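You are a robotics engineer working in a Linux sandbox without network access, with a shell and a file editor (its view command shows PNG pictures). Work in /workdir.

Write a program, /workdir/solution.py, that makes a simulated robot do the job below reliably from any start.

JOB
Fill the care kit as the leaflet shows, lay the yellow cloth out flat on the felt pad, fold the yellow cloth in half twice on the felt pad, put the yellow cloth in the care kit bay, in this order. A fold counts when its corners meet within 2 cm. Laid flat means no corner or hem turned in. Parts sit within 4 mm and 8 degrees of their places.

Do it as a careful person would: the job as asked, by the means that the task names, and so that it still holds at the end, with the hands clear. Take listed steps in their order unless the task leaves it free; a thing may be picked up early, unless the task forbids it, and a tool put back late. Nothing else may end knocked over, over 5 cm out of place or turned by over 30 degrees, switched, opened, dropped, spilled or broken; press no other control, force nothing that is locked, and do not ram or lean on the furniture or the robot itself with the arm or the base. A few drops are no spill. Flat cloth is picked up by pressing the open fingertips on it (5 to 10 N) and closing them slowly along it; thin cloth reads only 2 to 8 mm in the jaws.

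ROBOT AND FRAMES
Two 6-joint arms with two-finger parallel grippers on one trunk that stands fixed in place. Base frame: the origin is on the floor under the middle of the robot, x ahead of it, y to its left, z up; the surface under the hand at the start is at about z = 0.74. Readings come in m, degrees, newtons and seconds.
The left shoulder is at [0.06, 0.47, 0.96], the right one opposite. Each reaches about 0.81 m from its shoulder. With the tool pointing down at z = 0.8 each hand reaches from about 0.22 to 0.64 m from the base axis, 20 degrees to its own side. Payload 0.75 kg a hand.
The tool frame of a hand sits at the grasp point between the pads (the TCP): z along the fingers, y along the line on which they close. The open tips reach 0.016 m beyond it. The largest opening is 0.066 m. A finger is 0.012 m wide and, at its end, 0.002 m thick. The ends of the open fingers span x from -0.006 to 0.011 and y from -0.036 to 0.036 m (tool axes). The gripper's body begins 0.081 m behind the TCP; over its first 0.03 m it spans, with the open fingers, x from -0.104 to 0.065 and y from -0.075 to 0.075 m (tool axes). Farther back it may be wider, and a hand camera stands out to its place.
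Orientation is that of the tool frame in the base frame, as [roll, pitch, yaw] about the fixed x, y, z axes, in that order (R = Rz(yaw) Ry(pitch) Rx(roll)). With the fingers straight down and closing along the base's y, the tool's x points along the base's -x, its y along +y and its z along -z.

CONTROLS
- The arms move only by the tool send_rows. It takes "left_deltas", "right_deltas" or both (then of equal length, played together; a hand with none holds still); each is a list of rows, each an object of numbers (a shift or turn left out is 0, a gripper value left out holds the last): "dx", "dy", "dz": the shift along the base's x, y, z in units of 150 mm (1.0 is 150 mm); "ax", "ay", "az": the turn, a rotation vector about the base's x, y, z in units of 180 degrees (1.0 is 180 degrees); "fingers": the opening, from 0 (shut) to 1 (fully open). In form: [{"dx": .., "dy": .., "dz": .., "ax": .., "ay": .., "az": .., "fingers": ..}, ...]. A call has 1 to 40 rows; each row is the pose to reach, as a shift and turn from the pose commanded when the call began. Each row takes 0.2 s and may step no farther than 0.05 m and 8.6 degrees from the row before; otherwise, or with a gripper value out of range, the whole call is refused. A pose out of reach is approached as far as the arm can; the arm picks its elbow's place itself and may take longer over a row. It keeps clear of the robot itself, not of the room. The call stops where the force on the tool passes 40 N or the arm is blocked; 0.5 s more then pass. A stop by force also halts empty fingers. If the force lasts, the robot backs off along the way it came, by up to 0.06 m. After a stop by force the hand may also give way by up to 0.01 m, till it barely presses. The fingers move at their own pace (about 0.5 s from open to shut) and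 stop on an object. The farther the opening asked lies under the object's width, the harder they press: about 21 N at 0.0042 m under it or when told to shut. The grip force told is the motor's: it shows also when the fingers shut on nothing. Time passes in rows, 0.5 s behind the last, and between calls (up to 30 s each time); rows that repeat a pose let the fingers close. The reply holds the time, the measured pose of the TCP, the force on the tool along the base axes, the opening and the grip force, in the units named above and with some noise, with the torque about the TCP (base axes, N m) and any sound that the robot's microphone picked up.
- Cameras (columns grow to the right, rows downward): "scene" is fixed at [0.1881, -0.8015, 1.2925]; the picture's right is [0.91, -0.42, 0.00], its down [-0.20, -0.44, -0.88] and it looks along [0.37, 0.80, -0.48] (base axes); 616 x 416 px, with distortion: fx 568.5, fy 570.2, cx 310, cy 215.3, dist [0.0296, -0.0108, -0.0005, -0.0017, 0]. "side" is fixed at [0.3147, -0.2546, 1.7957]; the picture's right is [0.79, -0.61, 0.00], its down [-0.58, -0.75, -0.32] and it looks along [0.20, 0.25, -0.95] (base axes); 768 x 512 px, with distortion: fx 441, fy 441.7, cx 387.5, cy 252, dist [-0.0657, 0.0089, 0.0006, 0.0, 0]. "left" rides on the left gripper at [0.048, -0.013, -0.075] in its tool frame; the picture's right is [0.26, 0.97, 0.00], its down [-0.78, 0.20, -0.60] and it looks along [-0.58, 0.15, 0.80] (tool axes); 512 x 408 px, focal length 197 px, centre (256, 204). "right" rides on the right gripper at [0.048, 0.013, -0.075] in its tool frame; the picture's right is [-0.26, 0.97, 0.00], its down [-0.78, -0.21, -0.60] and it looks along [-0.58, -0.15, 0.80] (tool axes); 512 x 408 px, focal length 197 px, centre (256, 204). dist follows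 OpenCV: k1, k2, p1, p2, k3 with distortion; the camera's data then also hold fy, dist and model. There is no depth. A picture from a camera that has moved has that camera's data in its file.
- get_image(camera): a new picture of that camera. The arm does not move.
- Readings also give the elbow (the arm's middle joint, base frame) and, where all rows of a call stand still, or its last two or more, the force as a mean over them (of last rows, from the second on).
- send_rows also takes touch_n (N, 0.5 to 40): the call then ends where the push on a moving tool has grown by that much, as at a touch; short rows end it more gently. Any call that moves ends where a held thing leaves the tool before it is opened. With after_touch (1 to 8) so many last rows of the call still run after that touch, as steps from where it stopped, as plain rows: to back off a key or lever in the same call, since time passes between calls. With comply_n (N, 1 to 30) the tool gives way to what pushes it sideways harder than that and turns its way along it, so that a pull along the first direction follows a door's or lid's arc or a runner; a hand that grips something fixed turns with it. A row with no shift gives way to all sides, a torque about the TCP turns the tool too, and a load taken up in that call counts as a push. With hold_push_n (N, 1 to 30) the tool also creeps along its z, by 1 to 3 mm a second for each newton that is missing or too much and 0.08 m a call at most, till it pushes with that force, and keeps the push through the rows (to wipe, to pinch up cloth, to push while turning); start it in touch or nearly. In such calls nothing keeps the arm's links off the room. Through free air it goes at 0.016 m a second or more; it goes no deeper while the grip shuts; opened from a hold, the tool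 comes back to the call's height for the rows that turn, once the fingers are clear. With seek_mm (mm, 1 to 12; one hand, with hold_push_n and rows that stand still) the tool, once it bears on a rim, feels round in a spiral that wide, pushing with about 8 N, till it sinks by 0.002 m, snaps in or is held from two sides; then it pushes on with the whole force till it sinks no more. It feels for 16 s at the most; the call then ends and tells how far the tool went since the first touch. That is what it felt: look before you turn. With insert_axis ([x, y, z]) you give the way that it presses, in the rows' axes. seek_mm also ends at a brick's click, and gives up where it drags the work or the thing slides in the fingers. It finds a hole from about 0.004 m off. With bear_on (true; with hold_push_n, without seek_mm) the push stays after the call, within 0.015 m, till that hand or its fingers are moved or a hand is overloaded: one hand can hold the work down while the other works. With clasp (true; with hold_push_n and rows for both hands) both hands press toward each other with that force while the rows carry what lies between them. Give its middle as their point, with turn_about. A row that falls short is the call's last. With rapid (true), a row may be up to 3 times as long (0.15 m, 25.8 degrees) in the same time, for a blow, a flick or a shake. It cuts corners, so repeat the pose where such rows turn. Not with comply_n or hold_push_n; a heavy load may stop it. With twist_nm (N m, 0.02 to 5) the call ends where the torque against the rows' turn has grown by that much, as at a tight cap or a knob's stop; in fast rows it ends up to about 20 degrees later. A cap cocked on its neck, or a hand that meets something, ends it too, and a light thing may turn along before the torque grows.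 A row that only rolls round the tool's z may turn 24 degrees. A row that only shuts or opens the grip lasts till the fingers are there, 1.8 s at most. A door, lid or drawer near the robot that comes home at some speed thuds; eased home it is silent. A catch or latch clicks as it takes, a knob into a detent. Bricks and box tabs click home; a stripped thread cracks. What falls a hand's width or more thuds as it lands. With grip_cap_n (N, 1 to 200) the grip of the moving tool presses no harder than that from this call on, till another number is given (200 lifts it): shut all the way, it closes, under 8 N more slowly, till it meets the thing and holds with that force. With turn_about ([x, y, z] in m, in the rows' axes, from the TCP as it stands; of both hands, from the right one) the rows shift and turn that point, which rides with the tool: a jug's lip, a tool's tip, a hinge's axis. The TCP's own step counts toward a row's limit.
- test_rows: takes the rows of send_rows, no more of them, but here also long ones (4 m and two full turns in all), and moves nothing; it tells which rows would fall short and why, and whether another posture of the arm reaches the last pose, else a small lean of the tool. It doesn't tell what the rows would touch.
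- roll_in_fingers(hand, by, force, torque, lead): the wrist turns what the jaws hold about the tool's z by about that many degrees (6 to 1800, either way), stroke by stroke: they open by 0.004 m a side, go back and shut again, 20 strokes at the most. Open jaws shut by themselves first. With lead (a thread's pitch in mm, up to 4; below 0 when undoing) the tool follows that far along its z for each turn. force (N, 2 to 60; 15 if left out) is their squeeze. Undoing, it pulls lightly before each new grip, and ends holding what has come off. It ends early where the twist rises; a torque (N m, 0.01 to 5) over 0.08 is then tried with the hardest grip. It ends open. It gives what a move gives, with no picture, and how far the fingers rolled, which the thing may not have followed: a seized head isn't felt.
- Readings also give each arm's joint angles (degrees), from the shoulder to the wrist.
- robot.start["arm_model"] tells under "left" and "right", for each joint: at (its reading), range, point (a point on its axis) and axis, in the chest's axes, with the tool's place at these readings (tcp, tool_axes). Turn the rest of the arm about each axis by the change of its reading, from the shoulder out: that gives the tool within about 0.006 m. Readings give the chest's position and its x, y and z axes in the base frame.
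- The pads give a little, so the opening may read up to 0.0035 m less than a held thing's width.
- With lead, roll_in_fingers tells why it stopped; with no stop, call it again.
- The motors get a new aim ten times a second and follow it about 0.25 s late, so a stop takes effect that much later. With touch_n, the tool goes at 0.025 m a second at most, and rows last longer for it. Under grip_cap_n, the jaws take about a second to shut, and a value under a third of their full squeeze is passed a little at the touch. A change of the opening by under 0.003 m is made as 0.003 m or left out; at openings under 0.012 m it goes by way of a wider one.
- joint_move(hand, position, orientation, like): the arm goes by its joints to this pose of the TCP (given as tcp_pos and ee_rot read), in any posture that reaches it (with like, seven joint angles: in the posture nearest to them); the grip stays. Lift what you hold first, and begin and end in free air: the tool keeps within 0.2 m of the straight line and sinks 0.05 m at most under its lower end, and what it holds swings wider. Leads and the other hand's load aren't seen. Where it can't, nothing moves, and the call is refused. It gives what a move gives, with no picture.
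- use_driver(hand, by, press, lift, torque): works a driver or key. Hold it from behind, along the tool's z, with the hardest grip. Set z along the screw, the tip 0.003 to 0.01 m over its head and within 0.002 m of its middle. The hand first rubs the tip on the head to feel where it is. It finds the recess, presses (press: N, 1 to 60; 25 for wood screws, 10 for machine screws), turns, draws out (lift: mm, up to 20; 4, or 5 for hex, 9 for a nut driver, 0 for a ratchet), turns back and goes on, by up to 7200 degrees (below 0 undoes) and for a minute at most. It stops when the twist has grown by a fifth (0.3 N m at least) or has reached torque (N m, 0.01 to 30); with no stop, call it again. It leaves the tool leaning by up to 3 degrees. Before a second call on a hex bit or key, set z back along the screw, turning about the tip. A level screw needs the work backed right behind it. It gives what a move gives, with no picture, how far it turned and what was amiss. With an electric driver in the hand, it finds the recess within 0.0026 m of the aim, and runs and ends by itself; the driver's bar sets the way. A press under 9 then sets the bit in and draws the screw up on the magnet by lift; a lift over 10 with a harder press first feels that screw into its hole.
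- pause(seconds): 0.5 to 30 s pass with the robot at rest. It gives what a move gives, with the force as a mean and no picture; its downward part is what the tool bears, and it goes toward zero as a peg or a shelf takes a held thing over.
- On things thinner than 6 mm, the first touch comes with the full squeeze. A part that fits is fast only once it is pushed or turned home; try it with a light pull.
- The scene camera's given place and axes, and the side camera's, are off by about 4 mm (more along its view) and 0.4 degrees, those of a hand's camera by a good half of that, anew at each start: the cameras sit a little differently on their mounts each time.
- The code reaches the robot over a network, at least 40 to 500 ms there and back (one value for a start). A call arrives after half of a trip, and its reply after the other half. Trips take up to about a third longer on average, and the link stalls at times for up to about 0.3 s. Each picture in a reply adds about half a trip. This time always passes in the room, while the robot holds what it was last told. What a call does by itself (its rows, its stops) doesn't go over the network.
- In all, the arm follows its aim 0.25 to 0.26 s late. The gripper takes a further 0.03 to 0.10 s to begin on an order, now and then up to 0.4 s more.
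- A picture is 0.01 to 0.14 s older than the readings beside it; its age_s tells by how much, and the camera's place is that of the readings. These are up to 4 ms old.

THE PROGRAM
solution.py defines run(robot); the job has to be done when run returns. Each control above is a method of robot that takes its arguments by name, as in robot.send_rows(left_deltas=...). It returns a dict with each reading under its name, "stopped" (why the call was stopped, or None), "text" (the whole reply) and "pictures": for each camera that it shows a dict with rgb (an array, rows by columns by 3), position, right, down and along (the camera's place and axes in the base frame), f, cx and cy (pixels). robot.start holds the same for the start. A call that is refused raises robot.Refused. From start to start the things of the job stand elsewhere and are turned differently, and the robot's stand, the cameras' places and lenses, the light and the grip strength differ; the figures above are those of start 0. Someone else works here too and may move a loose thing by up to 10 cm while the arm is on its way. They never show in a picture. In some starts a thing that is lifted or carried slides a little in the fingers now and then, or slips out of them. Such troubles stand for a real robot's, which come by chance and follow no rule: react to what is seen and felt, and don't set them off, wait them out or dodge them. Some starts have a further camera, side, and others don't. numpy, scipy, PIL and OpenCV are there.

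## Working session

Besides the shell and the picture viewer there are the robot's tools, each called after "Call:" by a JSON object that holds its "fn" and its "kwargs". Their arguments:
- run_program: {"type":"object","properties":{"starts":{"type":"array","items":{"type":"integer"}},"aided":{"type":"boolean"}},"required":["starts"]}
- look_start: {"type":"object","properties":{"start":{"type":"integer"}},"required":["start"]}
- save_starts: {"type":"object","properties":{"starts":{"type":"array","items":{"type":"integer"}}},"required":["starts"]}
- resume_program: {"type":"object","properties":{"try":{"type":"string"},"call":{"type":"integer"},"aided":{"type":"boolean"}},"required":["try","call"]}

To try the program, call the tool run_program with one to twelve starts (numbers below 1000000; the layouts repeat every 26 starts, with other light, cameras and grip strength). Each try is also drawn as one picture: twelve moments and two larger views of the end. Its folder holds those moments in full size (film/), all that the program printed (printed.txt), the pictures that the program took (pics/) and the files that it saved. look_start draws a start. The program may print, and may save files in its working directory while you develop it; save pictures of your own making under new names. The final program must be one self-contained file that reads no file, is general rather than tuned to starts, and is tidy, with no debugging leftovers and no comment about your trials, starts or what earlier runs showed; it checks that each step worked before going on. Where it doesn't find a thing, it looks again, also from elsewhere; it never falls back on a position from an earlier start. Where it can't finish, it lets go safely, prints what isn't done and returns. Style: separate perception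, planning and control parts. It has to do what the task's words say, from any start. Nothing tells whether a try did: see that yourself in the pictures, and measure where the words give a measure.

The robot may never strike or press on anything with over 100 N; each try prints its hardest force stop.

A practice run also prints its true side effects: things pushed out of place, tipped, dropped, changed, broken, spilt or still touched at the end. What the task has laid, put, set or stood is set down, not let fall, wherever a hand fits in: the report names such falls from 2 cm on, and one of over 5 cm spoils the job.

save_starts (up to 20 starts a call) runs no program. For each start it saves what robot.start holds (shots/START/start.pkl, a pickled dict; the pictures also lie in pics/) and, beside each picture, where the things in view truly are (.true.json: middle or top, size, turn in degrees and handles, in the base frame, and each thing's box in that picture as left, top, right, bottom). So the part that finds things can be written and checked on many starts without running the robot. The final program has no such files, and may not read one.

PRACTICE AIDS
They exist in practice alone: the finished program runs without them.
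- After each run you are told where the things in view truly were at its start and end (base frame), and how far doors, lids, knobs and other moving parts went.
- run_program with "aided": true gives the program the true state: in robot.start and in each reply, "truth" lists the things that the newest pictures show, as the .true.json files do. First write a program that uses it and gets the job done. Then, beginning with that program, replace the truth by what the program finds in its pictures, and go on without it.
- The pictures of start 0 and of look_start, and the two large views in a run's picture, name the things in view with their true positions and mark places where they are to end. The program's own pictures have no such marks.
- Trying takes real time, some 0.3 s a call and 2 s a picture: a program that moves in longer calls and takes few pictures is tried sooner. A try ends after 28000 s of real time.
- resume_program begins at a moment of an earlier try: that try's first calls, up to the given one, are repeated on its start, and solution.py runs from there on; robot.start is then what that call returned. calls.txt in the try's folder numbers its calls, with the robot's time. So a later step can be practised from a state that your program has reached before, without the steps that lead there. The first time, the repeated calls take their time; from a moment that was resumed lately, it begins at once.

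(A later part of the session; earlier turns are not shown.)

```bash
cd /workdir/dev; cat src/c_sight.py
```

```text
# ======================================================================================
# Perception: the cloth's silhouette and its corners
# ======================================================================================

CELL = 0.001
CELLS = np.stack(np.meshgrid(np.arange(0.12, 0.80, CELL), np.arange(-0.45, 0.72, CELL), [TABLE]), -1)[:, :, 0]


def bearing(vector):
    return np.arctan2(vector[1], vector[0])


def fit_line(points):
    """A point of the line through points, its direction from the first to the last, and their largest distance from it."""
    middle = points.mean(0)
    along = np.linalg.svd(points - middle, full_matrices=False)[2][0]
    along *= np.sign(along @ (points[-1] - points[0]))
    return middle, along, np.abs(np.cross(points - middle, along)[:, 2]).max()


@dataclass
class Corner:
    """A corner of the silhouette, with the directions and straight lengths of the two edges that leave it.

    Its flaw is under 1 where it looks like a corner of the cloth that lies open."""

    point: np.ndarray
    edges: np.ndarray
    lengths: np.ndarray
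    angle: float
    flaw: float

    @staticmethod
    def straight(point, inward):
        """A point of an edge, taken as a corner."""
        return Corner(point, np.array([inward, inward]), np.zeros(2), np.pi, np.inf)

    @property
    def inward(self):
        return unit(self.edges.sum(0))


class Cloth:
    """The largest yellow patch in some views, as it lies on the table. `cut` marks where its outline is out of sight."""

    def __init__(self, views, scene):
        cells = scene.ground(CELLS) + UP * 0.001
        total, weight = 0, 1e-6
        for view in views:
            tray = np.zeros_like(view.clear)
            view.paint(tray, scene.things["tray"].pose.apply(TRAY.corners), 1, margin=1)
            yellow = view.yellowness() - 0.22 - 0.06 * tray
            trust = np.minimum(cv2.distanceTransform(view.clear.astype(np.uint8), cv2.DIST_L2, 3) / 20, 1) ** 2
            laid = sample(np.dstack([yellow, trust]), view.project(cells))
            total, weight = total + laid[..., 0] * laid[..., 1], weight + laid[..., 1]
        self.unseen = ndimage.binary_dilation(weight < 1e-3, iterations=3)
        patch = cv2.morphologyEx((total / weight > 0.001).astype(np.uint8), cv2.MORPH_OPEN, np.ones((3, 3)))
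        contours = cv2.findContours(patch, cv2.RETR_EXTERNAL, cv2.CHAIN_APPROX_NONE)[0]
        contour = max(contours, key=cv2.contourArea, default=np.zeros((1, 1, 2), np.int32))
        self.area = (cv2.contourArea(contour) + len(contour) / 2) * CELL ** 2
        self.patch = cv2.drawContours(np.zeros_like(patch), [contour], 0, 1, -1)
        self.found, self.corners = self.area > 0.03 ** 2, []
        if self.found:
            self.middle = cells[self.patch > 0].mean(0)
            self._trace(contour[::-1, 0])
            self.corners = [corner for corner in map(self._corner, self._bends()) if corner]

    def _trace(self, contour):
        """The outline, anticlockwise, in steps of one cell."""
        points = ndimage.gaussian_filter1d(CELLS[contour[:, 1], contour[:, 0]], 1.2, axis=0, mode="wrap")
        way = np.r_[0, np.cumsum(np.linalg.norm(np.diff(points, axis=0), axis=1))]
        steps = np.arange(0, way[-1], CELL)
        self.outline = np.stack([np.interp(steps, way, values) for values in points.T], -1)
        self.cut = np.interp(steps, way, self.unseen[contour[:, 1], contour[:, 0]]) > 0

    def _bends(self):
        before, after = self.outline - np.roll(self.outline, 14, 0), np.roll(self.outline, -14, 0) - self.outline
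        turn = np.arctan2(np.cross(before, after)[:, 2], (before * after).sum(1))
        return np.flatnonzero((turn > 35 * DEG) & (turn == ndimage.maximum_filter1d(turn, 31, mode="wrap")))

    def _corner(self, index):
        arms = [(index + way * np.arange(300)) % len(self.outline) for way in (1, -1)]
        if any(self.cut[arm[:20]].any() for arm in arms):
            return None
        middles, edges, wobbles = map(np.array, zip(*[fit_line(self.outline[arm[6:30]]) for arm in arms]))
        angle = np.arccos(np.clip(edges[0] @ edges[1], -1, 1))
        meeting = middles[0] + edges[0] * np.linalg.lstsq((edges * [[1], [-1]]).T, middles[1] - middles[0], rcond=None)[0][0]
        tip = self.outline[index]
        blunt = np.linalg.norm(self.outline - meeting, axis=1).min()
        lengths = []
        for arm, middle, edge in zip(arms, middles, edges):
            offsets = self.outline[arm[6:]] - middle
            astray = (np.abs(np.cross(offsets, edge)[:, 2]) > 0.003 + 0.12 * np.abs(offsets @ edge)) | self.cut[arm[6:]]
            lengths.append((6 + np.argmax(np.r_[astray, True])) * CELL)
        flaw = max(abs(angle - np.pi / 2) / (18 * DEG), blunt / 0.005, wobbles.max() / 0.0022)
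        return Corner(meeting if blunt < 0.004 else tip, edges, np.array(lengths), angle, flaw)

    def covers(self, point, within):
        """Whether the cloth lies near a point, as far as that can be seen."""
        near = np.linalg.norm((CELLS - point)[..., :2], axis=-1) < within
        return bool(self.patch[near].any() or self.unseen[near].any())

    def corner_near(self, point, within):
        """The least flawed corner near a point, or None."""
        near = [corner for corner in self.corners if np.hypot(*(corner.point - point)[:2]) < within]
        return min(near, key=lambda corner: corner.flaw + np.hypot(*(corner.point - point)[:2]) / within, default=None)

    def hems_meet(self, guess, lengths):
        """Where two hems meet that run from about a pose along its x and y, if only parts of them are in sight."""
        points = guess.local(self.outline)[:, :2]
        tangents = unit(np.roll(points, -3, 0) - np.roll(points, 3, 0))
        meeting = np.zeros(2)
        for _ in range(3):
            for along, across, way in ((0, 1, 1), (1, 0, -1)):
                offsets = points - meeting
                on = (~self.cut & (way * tangents[:, along] > 0.85) & (np.abs(offsets[:, across]) < 0.035)
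                      & (offsets[:, along] > 0.004) & (offsets[:, along] < lengths[along]))
                if on.sum() < 8:
                    return None
                nearest = offsets[on][np.argsort(offsets[on, along])[:30]]
                meeting[across] += np.median(nearest[:, across])
        return guess.apply(np.r_[meeting, 0])

    def tip(self, direction):
        """What sticks out farthest in a direction, as a corner."""
        point = self.outline[np.argmax(np.where(self.cut, -np.inf, self.outline @ direction))]
        return self.corner_near(point, 0.02) or Corner.straight(point, -direction)

    def box(self):
        """The least rectangle round it: the pose of its middle, turned by 45 degrees at most, and its sides."""
        centre, _, angle = cv2.minAreaRect(self.outline[:, :2].astype(np.float32))
        pose = upright(*centre, self.middle[2], wrap(angle * DEG, np.pi / 2))
        return pose, np.ptp(pose.local(self.outline), axis=0)[:2]

    def quadrangle(self):
        """Its near right, far right, far left and near left corner."""
        return [self.tip(heading_vector(self.box()[0].yaw + turn * DEG)) for turn in (-135, -45, 45, 135)]

    def beyond(self, pose, half):
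        """How far it sticks out of a rectangle."""
        return (np.abs(pose.local(self.outline)[:, :2]) - half).max()

    def folds(self):
        """How often it is neatly folded in half, the first crease lying across; None if it lies otherwise."""
        corners, sides = self.quadrangle(), self.box()[1] / CLOTH_SIDE
        area = self.area / CLOTH_SIDE ** 2
        LOG("shape", round(area, 3), sides.round(2), round(area / sides.prod(), 2), [round(float(corner.flaw), 1) for corner in corners], REL())
        if area > 0.88 and area > 0.88 * sides.prod() and all(corner.flaw < 1.6 for corner in corners):
            return 0
        for folds, nominal in ((1, [0.5, 1]), (2, [0.5, 0.5])):
            if np.abs(sides - nominal).max() < 0.075 and area > 0.83 * sides.prod():
                return folds
        return None

    def agrees(self, earlier):
        """Whether what is seen of the outline lies where it lay."""
        seen = self.outline[~self.cut][::4] if self.found else []
        return len(seen) > 10 and np.percentile(cdist(seen, earlier.outline[::4]).min(1), 70) < 0.012


def REL():
    pass


def table_edge(view):
    """How near to the robot the table is seen to reach."""
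    bare = sample((view.likelihood("table") > 10) * view.clear, view.project(CELLS))
    wide = np.flatnonzero((bare > 0.5).sum(0) * CELL > 0.2)
    return CELLS[0, wide[0], 0] if len(wide) else np.inf
```

```bash
cd /workdir/dev; cat src/a_geometry.py src/e_control.py src/f_job.py
```

```text
import itertools
from contextlib import suppress
from dataclasses import dataclass, field

import cv2
import numpy as np
from scipy import ndimage
from scipy.optimize import linear_sum_assignment
from scipy.spatial.distance import cdist
from scipy.spatial.transform import Rotation

# ======================================================================================
# Geometry and kinematics
# ======================================================================================

UP = np.array([0.0, 0.0, 1.0])
DEG = np.pi / 180


def unit(v):
    v = np.asarray(v, float)
    return v / (np.linalg.norm(v, axis=-1, keepdims=True) + 1e-12)


def wrap(angle, period=2 * np.pi):
    return (angle + period / 2) % period - period / 2


def _plane_turn(angle, i, j):
    angle = np.asarray(angle, float)
    R = np.zeros(angle.shape + (3, 3))
    R[..., 3 - i - j, 3 - i - j] = 1
    R[..., i, i] = R[..., j, j] = np.cos(angle)
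    R[..., j, i] = np.sin(angle)
    R[..., i, j] = -np.sin(angle)
    return R


def rot_y(angle):
    return _plane_turn(angle, 2, 0)


def rot_z(angle):
    return _plane_turn(angle, 0, 1)


def rot_exp(vector):
    return Rotation.from_rotvec(vector).as_matrix()


def rot_log(R):
    return Rotation.from_matrix(R).as_rotvec()


def heading_vector(angle):
    return np.array([np.cos(angle), np.sin(angle), 0.0])


def tool_rotation(heading, lean):
    """Fingers down, closing level and across `heading`, their tips swung toward it by `lean`."""
    return rot_z(heading) @ rot_y(np.pi - np.asarray(lean, float))


@dataclass
class Pose:
    R: np.ndarray
    p: np.ndarray

    def __matmul__(self, other):
        return Pose(self.R @ other.R, self.R @ other.p + self.p)

    def inverse(self):
        return Pose(self.R.T, -self.R.T @ self.p)

    def apply(self, points):
        return np.asarray(points) @ self.R.T + self.p

    def local(self, points):
        return (np.asarray(points) - self.p) @ self.R

    def shifted(self, shift):
        return Pose(self.R, self.p + shift)

    def raised(self, height):
        return self.shifted(UP * height)

    def nudged(self, step):
        """Turned about its own origin by step[:3] and shifted by step[3:], in the parent's axes."""
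        return Pose(rot_exp(step[:3]) @ self.R, self.p + step[3:])

    def step_to(self, other):
        return np.r_[rot_log(other.R @ self.R.T), other.p - self.p]

    @property
    def yaw(self):
        return np.arctan2(self.R[1, 0], self.R[0, 0])


def upright(x, y, z, yaw=0.0):
    return Pose(rot_z(yaw), np.array([x, y, z], float))


def freedom(pose, turns=(), shifts=(), pivot=None):
    """Nudges of a pose, one a column: turns about axes through a pivot, and shifts."""
    arm = np.zeros(3) if pivot is None else pose.p - pivot
    columns = [np.r_[turn, np.cross(turn, arm)] for turn in turns]
    return np.array(columns + [np.r_[0, 0, 0, shift] for shift in shifts]).T


def sliding(pose, shift, turn):
    """The freedom of a thing that rests on a level surface."""
    return freedom(pose, [UP * turn], np.eye(3)[:2] * shift)


class Kinematics:
    """One arm: waist, shoulder, elbow and a spherical wrist. Joint values are its readings in radians."""

    JOINTS = [0, 1, 3, 4, 5, 6]
    REACH = 0.600
    EASY = np.array([0, 0, 0, 0, 1.0, 0])      # picks the posture with the wrist bent downward

    def __init__(self, model, chest):
        points = np.array(model["point"]) + chest
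        self.side = float(np.sign(model["axis"][0][2]))
        self.shoulder = points[1]
        upper = points[3] - points[1]
        self.upper = np.linalg.norm(upper)
        self.fore = np.linalg.norm(points[5] - points[3])
        self.hand = np.linalg.norm(np.array(model["tcp"]) + chest - points[5])
        outward = upper @ heading_vector(self.side * model["at"][0] * DEG)
        self.crook = np.arctan2(outward, upper[2]) - model["at"][1] * DEG
        self.limits = np.array(model["range"])[self.JOINTS] * DEG

    def chain(self, q):
        """Joint axes, points on them, tool rotation and TCP, for one posture or an array of them."""
        q = np.asarray(q, float)
        waist = rot_z(self.side * q[..., 0])
        upper = waist @ rot_y(q[..., 1] + self.crook)
        fore = waist @ rot_y(q[..., 1] + q[..., 2])
        rolled = fore @ rot_z(self.side * q[..., 3])
        tool = rolled @ rot_y(q[..., 4]) @ rot_z(self.side * q[..., 5])
        elbow = self.shoulder + self.upper * upper[..., 2]
        wrist = elbow + self.fore * fore[..., 2]
        shoulder = np.broadcast_to(self.shoulder, elbow.shape)
        axes = [self.side * waist[..., 2], waist[..., 1], waist[..., 1],
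                self.side * fore[..., 2], rolled[..., 1], self.side * tool[..., 2]]
        points = [shoulder, shoulder, elbow, wrist, wrist, wrist]
        return np.stack(axes, -2), np.stack(points, -2), tool, wrist + self.hand * tool[..., 2]

    def forward(self, q):
        return Pose(*self.chain(q)[2:])

    def jacobian(self, q):
        axes, points, _, tcp = self.chain(q)
        return np.vstack([axes.T, np.cross(axes, tcp - points).T])

    def postures(self, R, p):
        """Both elbow-up postures for tool poses, shape (..., 2, 6), and the wrist's distance from the shoulder."""
        w = p - self.hand * R[..., 2] - self.shoulder
        azimuth = np.arctan2(w[..., 1], w[..., 0])
        span = np.linalg.norm(w, axis=-1)
        cosine = (span ** 2 - self.upper ** 2 - self.fore ** 2) / (2 * self.upper * self.fore)
        bend = np.arccos(np.clip(cosine, -1, 1))
        upper = np.arctan2(np.hypot(w[..., 0], w[..., 1]), w[..., 2]) - np.arctan2(
            self.fore * np.sin(bend), self.upper + self.fore * np.cos(bend))
        M = np.swapaxes(rot_z(azimuth) @ rot_y(upper + bend), -1, -2) @ R
        pitch = np.arccos(np.clip(M[..., 2, 2], -1, 1))
        roll = np.arctan2(M[..., 1, 2], M[..., 0, 2])
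        spin = np.arctan2(M[..., 2, 1], -M[..., 2, 0])
        arm = [self.side * azimuth, upper - self.crook, bend + self.crook]
        plain = np.stack(arm + [self.side * roll, pitch, self.side * spin], -1)
        flipped = np.stack(arm + [wrap(self.side * roll + np.pi), -pitch, wrap(self.side * spin + np.pi)], -1)
        return np.stack([plain, flipped], -2), span

    def within_limits(self, q, margin=3 * DEG):
        return np.all((q > self.limits[:, 0] + margin) & (q < self.limits[:, 1] - margin), axis=-1)

    def inverse(self, pose, near, reach=REACH, margin=3 * DEG):
        """The posture for a pose that lies nearest to `near`, or None where there is none."""
        options, span = self.postures(pose.R, pose.p)
        options = [q for q in options if self.within_limits(q, margin)]
        if span > reach or not options:
            return None
        return min(options, key=lambda q: np.abs(q - near).sum())

    def gravity_torque(self, q):
        axes, points, _, tcp = self.chain(q)
        links = [(0.8, (points[1] + points[2]) / 2, 2), (0.75, (points[2] + points[3]) / 2, 3),
                 (0.6, (points[3] + tcp) / 2, 6)]
        torque = np.zeros(6)
        for mass, centre, carriers in links:
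            torque[:carriers] -= 9.81 * mass * (axes * np.cross(centre - points, UP)).sum(1)[:carriers]
        return torque


# ======================================================================================
# Control: one arm, moved to true poses in spite of its soft joints and their friction
# ======================================================================================


class Mishap(Exception):
    """A step did not work out."""


class Interrupted(Mishap):
    """The robot refused a motion, or ended it early."""


class Link:
    """The robot's controls, with its newest readings."""

    def __init__(self, robot):
        self.robot = robot
        self.readings = robot.start

    def call(self, control, **arguments):
        try:
            self.readings = getattr(self.robot, control)(**arguments)
        except self.robot.Refused as refusal:
            return f"refused: {refusal}"
        return self.readings["stopped"]

    def picture(self, camera):
        return self.robot.get_image(camera=camera)["pictures"][camera]


class Arm(Hand):
    """Moves a hand. `aim` is the commanded posture, which leads the true one by sag and friction."""

    SAG = np.array([0, 0.175, 0.155, 1.1, 0.6, 0]) * DEG              # per N m of the links' weight
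    GIVE = np.array([0.175, 0.175, 0.155, 1.1, 0.6, 1.1]) * DEG       # per N m of load
    FRICTION = np.array([0.15, 0.11, 0.36, 0.17, 0.18, 0.13]) * DEG
    LOADED_FRICTION = np.array([0, 0.11, 0, 0, 0, 0]) * DEG           # per N m of the links' weight
    NEGLIGIBLE = np.array([0.04, 0.05, 0.06, 0.15, 0.15, 0.2]) * DEG

    def __init__(self, link, hand, calibration):
        super().__init__(link, hand, calibration)
        self.aim = None

    def lead(self, posture, way, push=None):
        """The command under which the joints come to rest at a posture, pushing with a force at the tips."""
        torque = -self.kin.gravity_torque(posture)
        friction = self.FRICTION + self.LOADED_FRICTION * np.abs(torque)
        aim = posture - self.offsets + self.SAG * torque + way * friction
        if push is not None:
            aim = aim + self.GIVE * (self.kin.jacobian(posture)[3:].T @ push)
        return aim

    def swing(self, posture):
        """Goes by the joints to a posture, through free air."""
        aim = self.lead(posture, np.sign(posture - self.posture))
        pose = self.kin.forward(aim)
        self.aim = None
        stopped = self.link.call(
            "joint_move", hand=self.hand, position=pose.p.tolist(), like=np.insert(aim / DEG, 2, 0).tolist(),
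            orientation=Rotation.from_matrix(pose.R).as_euler("xyz", degrees=True).tolist())
        if stopped:
            raise Interrupted(stopped)
        self.aim = aim

    def _send(self, aims, gaps=None):
        perform({self: aims}, gaps)

    def script(self, postures, push=None):
        """The commands that pass through postures. Each moving joint is led by its friction, and eased at the end."""
        aims, resting = [], self.posture
        for posture in postures:
            moving = np.abs(posture - resting) > self.NEGLIGIBLE
            aims.append(self.lead(posture, np.sign(posture - resting) * moving, push))
            resting = np.where(moving, posture, resting)
        return aims + [aims[-1]] + ([self.lead(resting, 0)] if push is None else [])

    def follow(self, postures, push=None, gap=None):
        aims = self.script(postures, push)
        self._send(aims, [gap] * len(aims))

    def line(self, poses, pace):
        """The postures along straight lines through poses, at most `pace` apart."""
        postures, start, near = [], self.pose, self.posture
        for end in poses:
            step = start.step_to(end)
            count = int(max(np.linalg.norm(step[3:]) / pace, np.linalg.norm(step[:3]) / (6 * DEG))) + 1
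            for share in np.arange(1, count + 1) / count:
                near = self.kin.inverse(start.nudged(step * share), near, reach=0.6035, margin=1.5 * DEG)
                if near is None:
                    raise Interrupted("a pose on the way is out of reach")
                postures.append(near)
            start = end
        return postures

    def glide(self, *poses, pace=0.025, push=None, gap=None):
        self.follow(self.line(poses, pace), push, gap)

    def settle(self, pose, point, tolerance=0.0006, tries=3):
        """Edges up on a pose, by the three big joints, till a point of the tool is where that pose puts it."""
        for _ in range(tries):
            now = self.pose.apply(point)
            miss = pose.apply(point) - now
            if np.hypot(*miss[:2]) < tolerance and abs(miss[2]) < 2.5 * tolerance:
                break
            axes, points, _, _ = self.kin.chain(self.posture)
            levers = np.vstack([np.cross(axes, now - points)[:3].T, 0.02 * np.eye(3)])
            change = np.linalg.lstsq(levers, np.r_[miss, 0, 0, 0], rcond=None)[0]
            self.follow([self.posture + np.r_[change, 0, 0, 0]])

    def grip(self, gap):
        """Sets the opening, with the arm at ease."""
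        self._send([self.lead(self.posture, 0)] * 2, [None, gap])


def perform(scripts, gaps=None, rapid=False):
    """Sends each arm its commanded postures as rows, in step, with rows put in where a step is too long."""
    arms, longest = list(scripts), np.array([7.5 * DEG, 0.044]) * (3 if rapid else 1)
    origins = [arm.lead(arm.posture, 0) if arm.aim is None else arm.aim for arm in arms]
    rows, last = [], origins
    for aims, gap in zip(zip(*scripts.values()), gaps or itertools.repeat(None)):
        steps = np.array([arm.kin.forward(a).step_to(arm.kin.forward(b)) for arm, a, b in zip(arms, last, aims)])
        count = int((np.linalg.norm(steps.reshape(-1, 2, 3), axis=2) / longest).max()) + 1
        rows += [(between, gap) for between in np.linspace(last, aims, count + 1)[1:]]
        last = aims
    for first in range(0, len(rows), 40):
        batch, deltas = rows[first:first + 40], {}
        for i, arm in enumerate(arms):
            arm.aim, origin = None, arm.kin.forward(origins[i])
            deltas[arm.hand + "_deltas"] = [as_row(origin.step_to(arm.kin.forward(aims[i])), gap) for aims, gap in batch]
        stopped = arms[0].link.call("send_rows", **deltas, **({"rapid": True} if rapid else {}))
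        if stopped:
            raise Interrupted(stopped)
        origins = batch[-1][0]
        for arm, aim in zip(arms, origins):
            arm.aim = aim


def as_row(step, gap):
    row = dict(zip(["ax", "ay", "az", "dx", "dy", "dz"], (step / np.repeat([np.pi, 0.15], 3)).tolist()))
    return row if gap is None else row | {"fingers": float(np.clip(gap / OPENING, 0, 1))}


# ======================================================================================
# The job
# ======================================================================================


class Job:
    def __init__(self, robot):
        self.link = Link(robot)
        self.calibration = Calibration(("left", "right"), Scene.LANDMARKS)
        self.left, self.right = self.arms = [Arm(self.link, hand, self.calibration) for hand in ("left", "right")]
        self.scene = Scene(self.link, self.calibration)
        self.parked = set()
        self.held = None

    # ---- getting about

    def other(self, arm):
        return self.left if arm is self.right else self.right

    def obstacles(self, arm):
        return self.scene.others() + [Limb(self.other(arm))]

    def travel(self, arm, posture):
        """Swings an arm to a posture. The other one makes way if it has to, and can."""
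        other = self.other(arm)
        if other.gap > 0.02 and clearance(arm.kin, np.linspace(arm.posture, posture, 12)[3:], OPENING, [Limb(other)]).min() < 0.01:
            self.park(other)
        self.parked.discard(arm)
        for stop in route(arm.kin, arm.posture, posture, self.obstacles(arm), self.held):
            arm.swing(stop)

    def park(self, arm):
        if arm not in self.parked:
            pose = Pose(tool_rotation(0, 15 * DEG), np.array([0.38, arm.kin.shoulder[1], 1.0]))
            for stop in route(arm.kin, arm.posture, arm.kin.inverse(pose, Kinematics.EASY), self.obstacles(arm)):
                arm.swing(stop)
            self.parked.add(arm)

    def look_at(self, arm, target, distance, turn=0, lean=5, alone=True):
        if alone:
            self.park(self.other(arm))
        posture = viewpoint(arm, np.array(target), distance, turn * DEG, lean * DEG, self.obstacles(arm))
        if posture is None:
            raise Mishap("there is no place to look from")
        self.travel(arm, posture)
        if arm.gap < OPENING - 0.002:
            arm.grip(OPENING)
        return self.scene.look(arm)

    # ---- the survey

    def find_landmark(self, name, arm, targets):
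        for target in targets:
            if self.scene.find_landmark(name, arm, self.look_at(arm, [*target, TABLE], 0.38)):
                return self.scene.things[name].pose.p
        raise Mishap(f"the {name} is not found")

    def survey(self):
        """Finds the things, and calibrates each arm by views of them from unlike postures."""
        tray = self.find_landmark("tray", self.right, [(0.53, -0.08), (0.5, 0.1), (0.55, -0.3)])
        for view in ((0.28, 60, 0), (0.30, -50, 20), (0.33, 0, 40)):
            self.look_at(self.right, tray, *view)
        for view in ((0.32, 0, 15), (0.30, -40, 35)):
            self.look_at(self.left, tray, *view)
        pad = self.find_landmark("pad", self.left, [(0.55, tray[1] + 0.32), (0.55, 0.4), (0.5, 0.15)])
        views = [self.look_at(self.left, pad, *view) for view in ((0.30, 60, 0), (0.30, -60, 10), (0.33, 20, 30))]
        views += self.overview()
        self.scene.find("leaflet", views)
        views = views[3:]
        for name in ["stick block"] + [part.name for part in PARTS if not part.swatch]:
            self.scene.find(name, views)
        self.scene.find_sticks(views)

    def overview(self):
        x, y, _ = self.scene.things["tray"].pose.p
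        return [self.look_at(self.right, [x + ahead, y + aside, TABLE], 0.30, turn, 5)
                for ahead, aside, turn in ((-0.07, -0.2, 0), (0.1, -0.15, 50), (0.15, -0.22, 0))]

    # ---- the parts

    def pick(self, part, grasp):
        arm, planned = grasp.arm, self.scene.things[part.name].pose
        held = Thing(part.shape, grasp.tool.inverse() @ planned)
        hover = hover_pose(arm.kin, grasp, self.scene.others())
        self.park(self.other(arm))
        arm.grip(grasp.gap)
        self.travel(arm, arm.kin.inverse(aloft(hover), grasp.posture, reach=0.6035))
        arm.glide(hover)
        if not self.scene.refine(part.name, self.scene.look(arm)):
            raise Mishap(f"the {part.name} is no longer where it was")
        tool = self.scene.things[part.name].pose @ held.pose.inverse()
        arm.glide(tool.raised(0.02), tool, pace=0.015)
        arm.settle(tool, PADS, tolerance=0.0008, tries=2)
        arm.grip(0)
        miss = tool.step_to(arm.pose)
        miss = np.r_[(tool.R.T @ miss[:3]) * [1, 1, 0], (tool.R.T @ miss[3:]) * [1, 0, 1]]
        held = Thing(part.shape, Pose(rot_exp(miss[:3]), miss[3:]).inverse() @ held.pose)
        del self.scene.things[part.name]
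        LOG(f"  gripped {arm.gap * 1000:.1f} of {grasp.width * 1000:.1f}")
        self.held = held
        arm.glide(arm.pose.raised(0.02), pace=0.007)
        self.check_hold(arm, grasp.width)

    def check_hold(self, arm, width):
        if abs(arm.gap - width + 0.0015) > 0.004:
            self.held = None
            raise Mishap("the part is not in the fingers")
        held = self.scene.fit_held(arm.pose, self.scene.look(arm, self.held), self.held)
        if held is None:
            raise Mishap("the part is not made out in the fingers")
        self.held = held

    def insert(self, part, grasp, nominal):
        arm = grasp.arm
        seat = self.scene.things["tray"].pose.inverse() @ grasp.tool @ nominal
        depth = TRAY_HEIGHT - part.pocket.bottom

        def tool(height):
            return (self.scene.things["tray"].pose @ seat).raised(depth + height) @ self.held.pose.inverse()

        arm.glide(aloft(arm.pose, self.held))
        self.travel(arm, arm.kin.inverse(aloft(tool(0), self.held), grasp.posture, reach=0.6035))
        arm.glide(tool(0.02))
        self.check_hold(arm, grasp.width)
        for attempt in range(9):
            arm.glide(tool(0.004), pace=0.01)
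            self.check_hold(arm, grasp.width)
            aside = 0.0013 * heading_vector(2.4 * attempt) * (attempt > 1)
            arm.settle(tool(0.003).shifted(aside), self.held.pose.p)
            LOG("  before", self.foot(arm, seat) - [0, 0, 1000 * depth])
            arm.glide(tool(-0.0055).shifted(aside), pace=0.004)
            LOG("  down", self.foot(arm, seat) - [0, 0, 1000 * depth])
            if self.foot(arm, seat)[2] < 1000 * depth - 2:
                arm.glide(tool(-depth - 0.0005), pace=0.004)
                LOG("  floor", self.foot(arm, seat))
                if self.foot(arm, seat)[2] < 3.5:
                    break
        self.calibration.loosen("tray", [0.2 * DEG, 0.0007, 0.0007])
        arm.grip(grasp.gap)
        self.held = None
        self.scene.riders[part.name] = seat
        arm.glide(arm.pose.raised(0.02), pace=0.007)
        arm.glide(aloft(arm.pose))
        self.scene.look(arm)

    def foot(self, arm, seat):
        return ((self.scene.things["tray"].pose.local((arm.pose @ self.held.pose).p) - seat.p) * 1000).round(1)

    def bring(self, part):
        start = self.scene.things[part.name].pose
        goal = self.scene.things["tray"].pose @ part.seat
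        pick, place, pose = plan_carry(self.arms, part, start, goal, self.scene.others(part.name))
        LOG(part.name, pick.hold, round(pick.cost, 1), round(place.cost, 1), pose is goal)
        self.pick(part, pick)
        self.insert(part, place, pick.tool.inverse() @ start)
```

```bash
cd /workdir/dev; cat src/b_models.py src/d_planning.py
```

```text
# ======================================================================================
# Models: the shapes and colours of the things of the job, and of the gripper
# ======================================================================================

TABLE = 0.74
WORK_AREA = np.array([[0.24, -0.66], [0.90, 0.66]])
TABLE_COLOUR = np.array([120.0, 150.0, 176.0])

# Mean and spread of log(red / green), log(blue / green) and log(brightness), with the table at TABLE_COLOUR.
MATERIALS = {
    "table": ([-0.20, 0.15, 5.02], [0.030, 0.022, 0.20]),
    "felt": ([-0.02, -0.01, 4.70], [0.028, 0.028, 0.15]),
    "wood": ([0.20, -0.31, 5.12], [0.080, 0.075, 0.33]),
    "cork": ([0.16, -0.29, 5.10], [0.060, 0.090, 0.33]),
    "paper": ([0.00, -0.03, 5.42], [0.030, 0.040, 0.17]),
    "label": ([0.00, -0.03, 5.00], [0.035, 0.035, 0.42]),
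    "cloth": ([0.19, -0.91, 5.02], [0.055, 0.200, 0.25]),
    "amber": ([0.42, -0.40, 4.35], [0.170, 0.300, 0.35]),
    "black": ([-0.02, -0.02, 3.95], [0.050, 0.050, 0.40]),
    "lid": ([-0.38, -0.16, 4.62], [0.110, 0.060, 0.28]),
    "steel": ([-0.11, 0.06, 4.62], [0.080, 0.070, 0.25]),
    "handle": ([0.40, -0.28, 4.28], [0.110, 0.160, 0.25]),
    "brass": ([0.19, -0.62, 4.55], [0.080, 0.180, 0.20]),
    "bristle": ([0.04, -0.17, 5.28], [0.050, 0.090, 0.25]),
    "green": ([-0.22, -0.20, 4.85], [0.045, 0.035, 0.30]),
    "cream": ([0.04, -0.24, 5.12], [0.045, 0.100, 0.35]),
    "orange": ([0.47, -0.60, 4.70], [0.100, 0.150, 0.35]),
    "red": ([0.68, -0.17, 4.35], [0.170, 0.090, 0.35]),
}


@dataclass
class Outline:
    """Points on edges. `contrast` weighs the colours so that they rise toward an edge's left, seen
    from above; where it is zero, any change of colour counts."""

    points: np.ndarray
    along: np.ndarray
    contrast: np.ndarray

    def where(self, keep):
        return Outline(self.points[keep], self.along[keep], self.contrast[keep])

    @staticmethod
    def of_lines(corners, spacing, contrast=(0, 0, 0)):
        points, along = [], []
        for a, b in zip(corners[:-1], corners[1:]):
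            count = max(1, round(np.linalg.norm(b - a) / spacing))
            points += [a + (b - a) * (i + 1) / (count + 1) for i in range(count)]
            along += [unit(b - a)] * count
        return Outline(np.array(points), np.array(along), np.tile(np.array(contrast, float), (len(points), 1)))

    @staticmethod
    def join(outlines):
        return Outline(*[np.vstack([getattr(o, name) for o in outlines]) for name in ("points", "along", "contrast")])


@dataclass
class Solid:
    """An upright prism. `half` is (radius,) or the half sides of a rectangle. Its lower and upper rims
    show as edges, set in by their bevels, unless those are None."""

    material: str
    bottom: float
    top: float
    half: tuple
    centre: tuple = (0.0, 0.0)
    bevels: tuple = (0.0003, 0.0003)

    @property
    def round(self):
        return len(self.half) == 1

    def rim(self, height, inset=0.0):
        """The corners round the prism, anticlockwise, the first one repeated."""
        if self.round:
            angles = np.linspace(0, 2 * np.pi, 41)
            corners = np.c_[np.cos(angles), np.sin(angles)]
        else:
            corners = np.array([[1, 1], [-1, 1], [-1, -1], [1, -1], [1, 1]])
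        return np.c_[corners * np.subtract(self.half, inset) + self.centre, np.full(len(corners), height)]

    def distance(self, points):
        flat = np.abs(points[..., :2] - self.centre)
        if self.round:
            side = np.hypot(flat[..., 0], flat[..., 1]) - self.half[0]
        else:
            side = np.maximum(flat[..., 0] - self.half[0], flat[..., 1] - self.half[1])
        end = np.maximum(self.bottom - points[..., 2], points[..., 2] - self.top)
        return np.where((side > 0) & (end > 0), np.hypot(side, end), np.maximum(side, end))

    def skin(self, spacing):
        """Patches of the surface: their middles, and their outward normals times their areas."""
        points, faces = [], []
        rim = self.rim(0)[::2] if self.round else self.rim(0)
        layers = max(1, round((self.top - self.bottom) / spacing))
        for a, b in zip(rim[:-1], rim[1:]):
            count = max(1, round(np.linalg.norm(b - a) / spacing))
            for i, j in itertools.product(range(count), range(layers)):
                height = self.bottom + (self.top - self.bottom) * (j + 0.5) / layers
                points.append(a + (b - a) * (i + 0.5) / count + UP * height)
                faces.append(np.cross(b - a, UP) / count * (self.top - self.bottom) / layers)
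        sides = 2 * np.resize(self.half, 2)
        counts = np.maximum(2, np.round(sides / spacing)).astype(int)
        for cell in itertools.product(*map(range, counts)):
            place = ((np.array(cell) + 0.5) / counts - 0.5) * sides
            if not self.round or np.hypot(*place) < self.half[0]:
                points += [np.r_[place + self.centre, self.top], np.r_[place + self.centre, self.bottom]]
                faces += [UP * np.prod(sides / counts), -UP * np.prod(sides / counts)]
        return np.array(points), np.array(faces)

    def outline(self, eye, spacing):
        """The edges and outlines that face an eye."""
        inset = 0.0 if self.round else self.bevels[0]
        low, high = self.rim(self.bottom + 0.001, inset), self.rim(self.top - 0.001, inset)
        facing = (np.cross(np.diff(low, axis=0), UP) * (eye - low[:-1])).sum(1) > 0
        sides = (facing != np.roll(facing, 1)) | (facing & (not self.round))
        lines = [np.array([low[i], high[i]]) for i in np.flatnonzero(sides) if any(self.bevels)]
        for height, bevel, whole in zip((self.bottom, self.top), self.bevels, (eye[2] < self.bottom, eye[2] > self.top)):
            if bevel is not None:
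                rim = self.rim(height, bevel)
                lines += [rim[i:i + 2] for i in np.flatnonzero(facing | whole)]
        return [Outline.of_lines(line, spacing) for line in lines]


class Shape:
    """Solids stacked in a frame whose origin is the middle of the foot."""

    def __init__(self, solids, spacing=0.003, markings=None):
        self.solids, self.markings = solids, markings
        self.height = max(solid.top for solid in solids)
        self.radius = max(np.linalg.norm(solid.half) for solid in solids)
        self.extent = np.hypot(self.radius, self.height / 2)
        self.round = all(solid.round for solid in solids)
        self.corners = np.vstack([solid.rim(z) for solid in solids for z in (solid.bottom, solid.top)])
        self.skin = []
        for solid in solids:
            points, faces = solid.skin(spacing)
            bare = self.distance(points + 0.0005 * unit(faces)) > 0
            self.skin.append((solid.material, points[bare], faces[bare]))

    def distance(self, points):
        return np.min([solid.distance(points) for solid in self.solids], axis=0)

    def rests(self):
        """Its ways to lie on the table other than upright, as poses with its middle over the origin."""
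        turns = [rot_y(np.pi / 2)]
        if self.round and self.height < self.radius:
            turns.append(rot_y(np.pi))
        elif not self.round and len(set(self.solids[0].half)) > 1:
            turns.append(rot_y(np.pi / 2) @ rot_z(np.pi / 2))
        return [Pose(R, UP * (TABLE - (self.corners @ R[2]).min()) - R[:, 2] * [1, 1, 0] * self.height / 2) for R in turns]

    def outline(self, eye):
        return self.markings or Outline.join([line for solid in self.solids for line in solid.outline(eye, 0.0012)])


@dataclass
class Thing:
    shape: Shape
    pose: Pose

    def distance(self, points):
        return self.shape.distance(self.pose.local(points))

    @property
    def middle(self):
        return self.pose.apply(UP * self.shape.height / 2)

    @property
    def extent(self):
        return self.shape.extent


@dataclass
class Part:
    """A part of the kit, held at one of the heights `grips` over its foot. Its pocket is a hollow in
    the tray's frame, in which it stands turned by `turn`."""

    name: str
    shape: Shape
    grips: tuple
    pocket: Solid
    turn: float = 0.0
    swatch: tuple = None

    @property
    def symmetry(self):
        """The least turn about its axis that leaves it as it was; zero for a round part."""
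        half = self.shape.solids[0].half
        return 0.0 if self.shape.round else np.pi / 2 if half[0] == half[1] else np.pi

    @property
    def seat(self):
        return upright(*self.pocket.centre, self.pocket.bottom, self.turn)

    def width(self, azimuth, height):
        """What the fingers close on when they come from this azimuth."""
        half = next(solid.half for solid in self.shape.solids if solid.top >= height)
        return 2 * (half[0] if self.shape.round else np.abs([np.sin(azimuth), np.cos(azimuth)]) @ half)


TRAY_HEIGHT = 0.026
BAY = Solid("wood", 0.006, TRAY_HEIGHT, (0.088, 0.088), (-0.054, 0.0))


def _pocket(u, v, depth, *half):
    return Solid("wood", TRAY_HEIGHT - depth, TRAY_HEIGHT, half, (u, v))


def _stick(colour, v, swatch):
    shape = Shape([Solid(colour, 0, 0.056, (0.007, 0.007))])
    return Part(f"{colour} filler stick", shape, (0.049,), _pocket(0.068, v, 0.014, 0.0078, 0.0078), swatch=swatch)


def _turned(*layers):
    """A round shape from layers of (material, top, radius, lower bevel, upper bevel), in millimetres."""
    solids, bottom = [], 0.0
    for material, top, radius, *bevels in layers:
        bevels = tuple(None if bevel is None else bevel / 1000 for bevel in bevels)
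        solids.append(Solid(material, bottom, top / 1000, (radius / 1000,), bevels=bevels))
        bottom = top / 1000
    return Shape(solids)


# In the order of the leaflet. A stick's hole is the one beside the swatch of its colour.
PARTS = [
    Part("small oil bottle",
         _turned(("amber", 16.5, 17.2, 0.4, None), ("label", 51.2, 17.3, 0.01, 0.01), ("amber", 59, 17.1, None, None),
                 ("amber", 69.5, 13, None, None), ("black", 86, 10.4, 0.2, 1.5)),
         (0.047, 0.079), _pocket(0.116, 0.062, 0.014, 0.0179)),
    Part("beeswax tin", _turned(("steel", 15.6, 25.2, 0.3, None), ("lid", 23.4, 25.2, 0.2, 0.9)),
         (0.023,), _pocket(0.116, 0.002, 0.009, 0.026)),
    Part("round wax dauber",
         _turned(("handle", 37.7, 12.1, 0.4, 0.01), ("brass", 48, 12.2, None, None), ("bristle", 73, 12.6, None, 0.9)),
         (0.040, 0.062), _pocket(0.116, -0.060, 0.014, 0.01285)),
    Part("cork rubbing block", Shape([Solid("cork", 0, 0.032, (0.025, 0.014))]),
         (0.028,), _pocket(0.064, -0.056, 0.014, 0.015, 0.026), turn=np.pi / 2),
    _stick("cream", 0.074, (0, 0.5, 0.5)),
    _stick("orange", 0.047, (0, -0.3, -0.7)),
    _stick("red", 0.020, (0, -0.8, -0.2)),
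    _stick("black", -0.007, (-0.7, -0.3, 0)),
]


def _tray():
    body, darker = Solid("wood", 0, TRAY_HEIGHT, (0.150, 0.096)), (-0.5, -0.4, -0.1)
    lines = [Outline.of_lines(body.rim(TRAY_HEIGHT), 0.004, (1, 0, -0.3)),
             Outline.of_lines(BAY.rim(TRAY_HEIGHT), 0.004, darker)]
    for part in PARTS:
        lines.append(Outline.of_lines(part.pocket.rim(TRAY_HEIGHT), 0.0015, darker))
        if part.swatch:
            swatch = Solid("wood", 0, 0, (0.006, 0.008), (0.0483, part.pocket.centre[1]))
            lines.append(Outline.of_lines(swatch.rim(TRAY_HEIGHT), 0.002, part.swatch))
    return Shape([body], 0.012, Outline.join(lines))


def _pad():
    body = Solid("felt", 0, 0.003, (0.175, 0.185))
    return Shape([body], 0.02, Outline.of_lines(body.rim(body.top), 0.005, (0.3, -0.3, -1)))


TRAY = _tray()
PAD = _pad()
STICK_BLOCK = Shape([Solid("green", 0, 0.018, (0.048, 0.040))], 0.006)
STICK_HOLES = np.array([[u, v, 0.006] for u in (-0.025, 0.025) for v in (-0.021, 0.021)])
LEAFLET = Shape([Solid("paper", 0, 0.297, (0.015, 0.21), (0.015, 0))], 0.02)
LEAFLET_REST = Pose(rot_y(27 * DEG), UP * TABLE)
SHAPES = {"tray": TRAY, "pad": PAD, "leaflet": LEAFLET, "stick block": STICK_BLOCK} | {part.name: part.shape for part in PARTS}
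STANDING = upright(0, 0, TABLE)
FELT = TABLE + PAD.height
CLOTH_SIDE = 0.28

# One finger in the tool's frame, y counted from its inner face, as two convex pieces.
FINGER = [
    np.array([[7.3, 0.9, 17.3], [7.3, 3, 17.3], [-1.2, 0, 15.5], [-27.9, 7.8, -53.4], [18.1, 6.6, -37.4],
              [14, 14, -14], [19, 19, -30], [-28, 20, -53]]) / 1000,
    np.array([[18, 6.6, -37], [21, 19, -31], [22, 27, -35], [23, 36, -44], [24, 40, -56], [22, 7, -62],
              [-28, 7.8, -53], [-28, 60, -70], [-20, 8, -75]]) / 1000,
]
# The straight edges of the right hand's open fingers that its camera sees against the room.
FINGER_EDGES = np.array([[[-1.2, 32.9, 15.5], [-28.0, 40.5, -53.4]], [[-1.3, -32.9, 15.5], [-27.8, -40.9, -53.4]],
                         [[7.5, 36.1, 17.4], [14.5, 47.2, -13.8]], [[7.5, -36.1, 17.4], [14.4, -47.1, -13.9]]]) / 1000
# The rest of the gripper, as boxes from corner to corner: rail, camera, counterweight and motor.
GRIPPER = np.array([[[-30, -75, -105], [30, 75, -76]], [[30, -32, -105], [66, 32, -72]],
                    [[-118, -25, -140], [-30, 25, -90]], [[-34, -34, -200], [34, 34, -105]]]) / 1000
# The whole gripper as balls: x, y, z and radius.
BALLS = np.array([[0, -48, -90, 36], [0, 0, -90, 36], [0, 48, -90, 36], [46, 0, -89, 34], [-55, 0, -115, 34],
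                  [-95, 0, -115, 34], [0, 0, -135, 45], [0, 0, -185, 45], [0, 0, -50, 28]]) / 1000
FOREARM_RADIUS = 0.04
PADS = np.array([0.002, 0.0, 0.006])       # the point between the fingers that is laid on a part's axis
TIPS = np.array([0.003, 0.0, 0.0165])
OPENING = 0.066


# ======================================================================================
# Planning: clearances, grasps and places to look from
# ======================================================================================

CLEAR_HEIGHT = TABLE + 0.115      # over everything on the table but the leaflet


def _wireframe(corners, spacing):
    """Points on all lines between corners."""
    points = [np.linspace(a, b, int(np.linalg.norm(b - a) / spacing) + 2) for a, b in itertools.combinations(corners, 2)]
    points = np.vstack(points)
    return points[np.unique(np.round(points / spacing), axis=0, return_index=True)[1]]


FINGER_POINTS = np.vstack([FINGER[0], _wireframe(FINGER[0], 0.005), _wireframe(FINGER[1][:6], 0.012)])
BODY_POINTS = np.vstack([_wireframe(np.array(list(itertools.product(*box.T))), 0.022) for box in GRIPPER]
                        + [list(itertools.product(*box.T)) for box in GRIPPER])


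def finger_points(gap):
    return np.vstack([(FINGER_POINTS + [0, gap / 2, 0]) * [1, side, 1] for side in (1, -1)])


class Limb:
    """An arm where it stands, as a thing for the other one to keep clear of."""

    def __init__(self, hand):
        _, joints, _, _ = hand.kin.chain(hand.posture)
        self.balls = np.vstack([hand.pose.apply(BALLS[:, :3]), np.linspace(joints[2], joints[3], 8)])
        self.radii = np.r_[BALLS[:, 3], np.full(8, FOREARM_RADIUS)] + 0.01
        self.middle, self.extent = joints[3], 0.35

    def distance(self, points):
        return (np.linalg.norm(points[..., None, :] - self.balls, axis=-1) - self.radii).min(-1)


def room(points, things):
    """How far points are from the table and the things."""
    free = points[..., 2] - TABLE
    for thing in things:
        near = np.linalg.norm(points - thing.middle, axis=-1) < thing.extent + 0.07
        free[near] = np.minimum(free[near], thing.distance(points[near]))
    return np.minimum(free, 0.07)


def clearance(kin, postures, gap, things, target=None):
    """For each posture, how far the arm keeps from the things. The fingers may be close to the target."""
    _, joints, R, tcp = kin.chain(postures)
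    around = [*things, target] if target else things
    fingers = room(finger_points(gap) @ R.swapaxes(-1, -2) + tcp[:, None], things).min(1)
    body = room(BODY_POINTS @ R.swapaxes(-1, -2) + tcp[:, None], around).min(1)
    forearm = room(np.linspace(joints[:, 2], joints[:, 3], 8, axis=1), around).min(1) - FOREARM_RADIUS
    return np.min([fingers, body - 0.004, forearm], axis=0)


def lowest(pose, gap=OPENING, held=None):
    """The height of the lowest point of the gripper and of a thing that it holds."""
    points = [finger_points(gap), BODY_POINTS] + ([held.pose.apply(held.shape.corners)] if held else [])
    return pose.apply(np.vstack(points))[:, 2].min()


def aloft(pose, held=None):
    """The pose raised till the hand can travel over everything."""
    return pose.raised(max(0.0, CLEAR_HEIGHT - lowest(pose, held=held)))


def workable(kin, R, p):
    """For many poses: the handier posture, and how awkward it is (infinite where there is none)."""
    options, span = kin.postures(R, p)
    strain = (np.abs(options[..., 3]) / (70 * DEG)) ** 2 + (np.abs(options[..., 5]) / (140 * DEG)) ** 4
    strain += np.maximum(0, 30 - np.abs(options[..., 4]) / DEG) / 10
    strain += (np.maximum(0, span - 0.57)[..., None] / 0.016) ** 2
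    strain[~kin.within_limits(options) | (span > kin.REACH)[..., None] | (np.abs(options[..., 4]) < 10 * DEG)] = np.inf
    choice = np.argmin(strain, axis=-1)
    rows = np.arange(len(choice))
    return options[rows, choice], strain[rows, choice]


@dataclass
class Grasp:
    """A way to hold a part. Grasps of the same `hold` sit alike on the part, but for its symmetry."""

    arm: object
    hold: tuple
    tool: Pose
    posture: np.ndarray
    width: float
    gap: float
    cost: float


def grasps(arm, part, pose, things, spares):
    """All ways in which an arm can hold a part at a pose, the fingers open beyond it by one of the spares."""
    azimuths = range(0, 360, 10 if part.shape.round else 90)
    ways = np.array(list(itertools.product(azimuths, range(0, 91, 5), part.grips)))
    R = pose.R @ tool_rotation(ways[:, 0] * DEG, ways[:, 1] * DEG)
    p = pose.apply(UP * ways[:, 2:]) - R @ PADS
    postures, costs = workable(arm.kin, R, p)
    raised, raised_costs = workable(arm.kin, R, p + UP * 0.08)
    costs += (np.maximum(0, np.abs(ways[:, 1] - 15) - 8) / 24) ** 2 + 20 * (ways[:, 2] - part.grips[0])
    usable = np.isfinite(costs + raised_costs) & (np.abs(raised - postures).max(1) < 50 * DEG) & (np.abs(R[:, 2, 1]) < 0.2)
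    widths = np.round([part.width(azimuth * DEG, height) for azimuth, _, height in ways], 4)
    found = []
    for width in set(widths[usable]):
        left = np.flatnonzero(usable & (widths == width))
        for rank, spare in enumerate(spares):
            gap = min(width + spare, OPENING)
            free = clearance(arm.kin, postures[left], gap, things, Thing(part.shape, pose)) if len(left) else np.zeros(0)
            fits = free > (0.0012 if spare == spares[-1] else 0.003)
            for i, space in zip(left[fits], free[fits]):
                facing = round(ways[i, 0] % (part.symmetry / DEG)) if part.symmetry else 0
                cost = costs[i] + max(0, 0.010 - space) / 0.006 + rank + 15 * width
                found.append(Grasp(arm, (arm.hand, facing, *ways[i, 1:]), Pose(R[i], p[i]), postures[i], width, gap, cost))
            left = left[~fits]
    return found


def pair_up(picks, places):
    """The cheapest pick and place that hold the part in the same way, as (cost, pick, place), or None."""
    picks, places = ({grasp.hold: grasp for grasp in sorted(options, key=lambda grasp: -grasp.cost)}
                     for options in (picks, places))
    pairs = [(picks[hold].cost + places[hold].cost, picks[hold], places[hold]) for hold in picks.keys() & places.keys()]
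    return min(pairs, key=lambda pair: pair[0], default=None)


PICK_SPARE, PLACE_SPARE = (0.022, 0.010), (0.014, 0.005)


def plan_carry(arms, part, start, goal, things):
    """The next carry of a part toward its goal, as (pick, place, the pose that it is set down in).

    Where no one grasp does for both ends, the part is first stood on a free spot of the table."""
    picks = [grasp for arm in arms for grasp in grasps(arm, part, start, things, PICK_SPARE)]
    places = [grasp for arm in arms for grasp in grasps(arm, part, goal, things, PLACE_SPARE)]
    if not picks or not places:
        return None
    direct = pair_up(picks, places)
    if direct and direct[0] < 16:
        return direct[1], direct[2], goal
    plans = [(direct[0] - 6, direct[1], direct[2], goal)] if direct else []
    first, second = (min(options, key=lambda grasp: grasp.cost).arm for options in (picks, places))
    spots = np.array(list(itertools.product(np.arange(0.30, 0.68, 0.02), np.arange(-0.46, 0.46, 0.02), [TABLE + 0.002])))
    space = np.min([thing.distance(spots) for thing in things], axis=0) - part.shape.radius
    stretch = np.max([np.linalg.norm(spots - arm.kin.shoulder, axis=1) for arm in (first, second)], axis=0)
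    merit = np.where(space > 0.015, np.minimum(space, 0.07) - np.maximum(stretch, 0.55), -np.inf)
    for _ in range(4):
        spot = spots[np.argmax(merit)]
        merit[np.linalg.norm(spots - spot, axis=1) < 0.05] = -np.inf
        for yaw in np.arange(0, max(part.symmetry, 0.1), 22.5 * DEG):
            relay = upright(spot[0], spot[1], TABLE, yaw)
            there = pair_up(picks, grasps(first, part, relay, things, PICK_SPARE))
            onward = there and pair_up(grasps(second, part, relay, things, PICK_SPARE), places)
            if onward:
                plans.append((there[0] + onward[0], there[1], there[2], relay))
    return min(plans, key=lambda plan: plan[0])[1:] if plans else None


def hover_pose(kin, grasp, things):
    """Where to wait before a grasp: over it, and drawn back as far as lets the camera see the part."""
    for back in (0.04, 0.03, 0.02, 0.01):
        pose = grasp.tool.shifted(UP * (0.03 + 0.04 - back) - back * grasp.tool.R[:, 2])
        posture = kin.inverse(pose, grasp.posture)
        if posture is not None and clearance(kin, posture[None], grasp.gap, things)[0] > 0.006:
            return pose
    return grasp.tool.raised(0.06)


def viewpoint(arm, target, distance, turn=0.0, lean=5 * DEG, things=()):
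    """A posture, near the wished one, whose camera sees a target over the fingers."""
    outward = target - arm.kin.shoulder
    ways = np.array(list(itertools.product(np.arange(-120, 121, 10) * DEG, np.arange(-20, 71, 5) * DEG,
                                           distance * np.array([0.8, 0.9, 1, 1.15, 1.3, 1.6, 2]))))
    R = tool_rotation(np.arctan2(outward[1], outward[0]) + ways[:, 0], ways[:, 1])
    sight = arm.mount.R @ unit([0, -0.45, 1])
    p = target - R @ arm.mount.p - (R @ sight) * ways[:, 2:]
    postures, costs = workable(arm.kin, R, p)
    costs = 0.3 * costs + ((ways[:, 0] - turn) / 0.4) ** 2 + ((ways[:, 1] - lean) / 0.25) ** 2
    costs += (np.log(ways[:, 2] / distance) / 0.15) ** 2
    for i in np.argsort(costs)[:np.isfinite(costs).sum()]:
        if lowest(Pose(R[i], p[i])) > CLEAR_HEIGHT and clearance(arm.kin, postures[i:i + 1], OPENING, things)[0] > 0.025:
            return postures[i]
    return None


def route(kin, start, end, things, held=None):
    """The postures to swing through so that the arm, and what it holds, stay clear of the things."""
    def free(a, b):
        postures = np.linspace(a, b, int(np.abs(b - a).max() / (4 * DEG)) + 3)
        space = clearance(kin, postures, OPENING, things)
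        if held:
            _, _, R, tcp = kin.chain(postures)
            load = held.pose.apply(held.shape.corners[::3]) @ R.swapaxes(-1, -2) + tcp[:, None]
            space = np.minimum(space, room(load, things).min(1))
        return space.min() - min(0.015, space[0] - 0.002, space[-1] - 0.002)

    if free(start, end) >= 0:
        return [end]
    lifts = itertools.product(np.arange(0, 31, 6) * DEG, np.arange(-20, 21, 10) * DEG)
    vias = [(start + end) / 2 + [0, -shoulder, elbow, 0, 0, 0] for shoulder, elbow in lifts]
    vias = [via for via in vias if kin.within_limits(via) and via[2] > kin.crook + 15 * DEG]
    return [max(vias, key=lambda via: min(0, free(start, via), free(via, end))), end]
```

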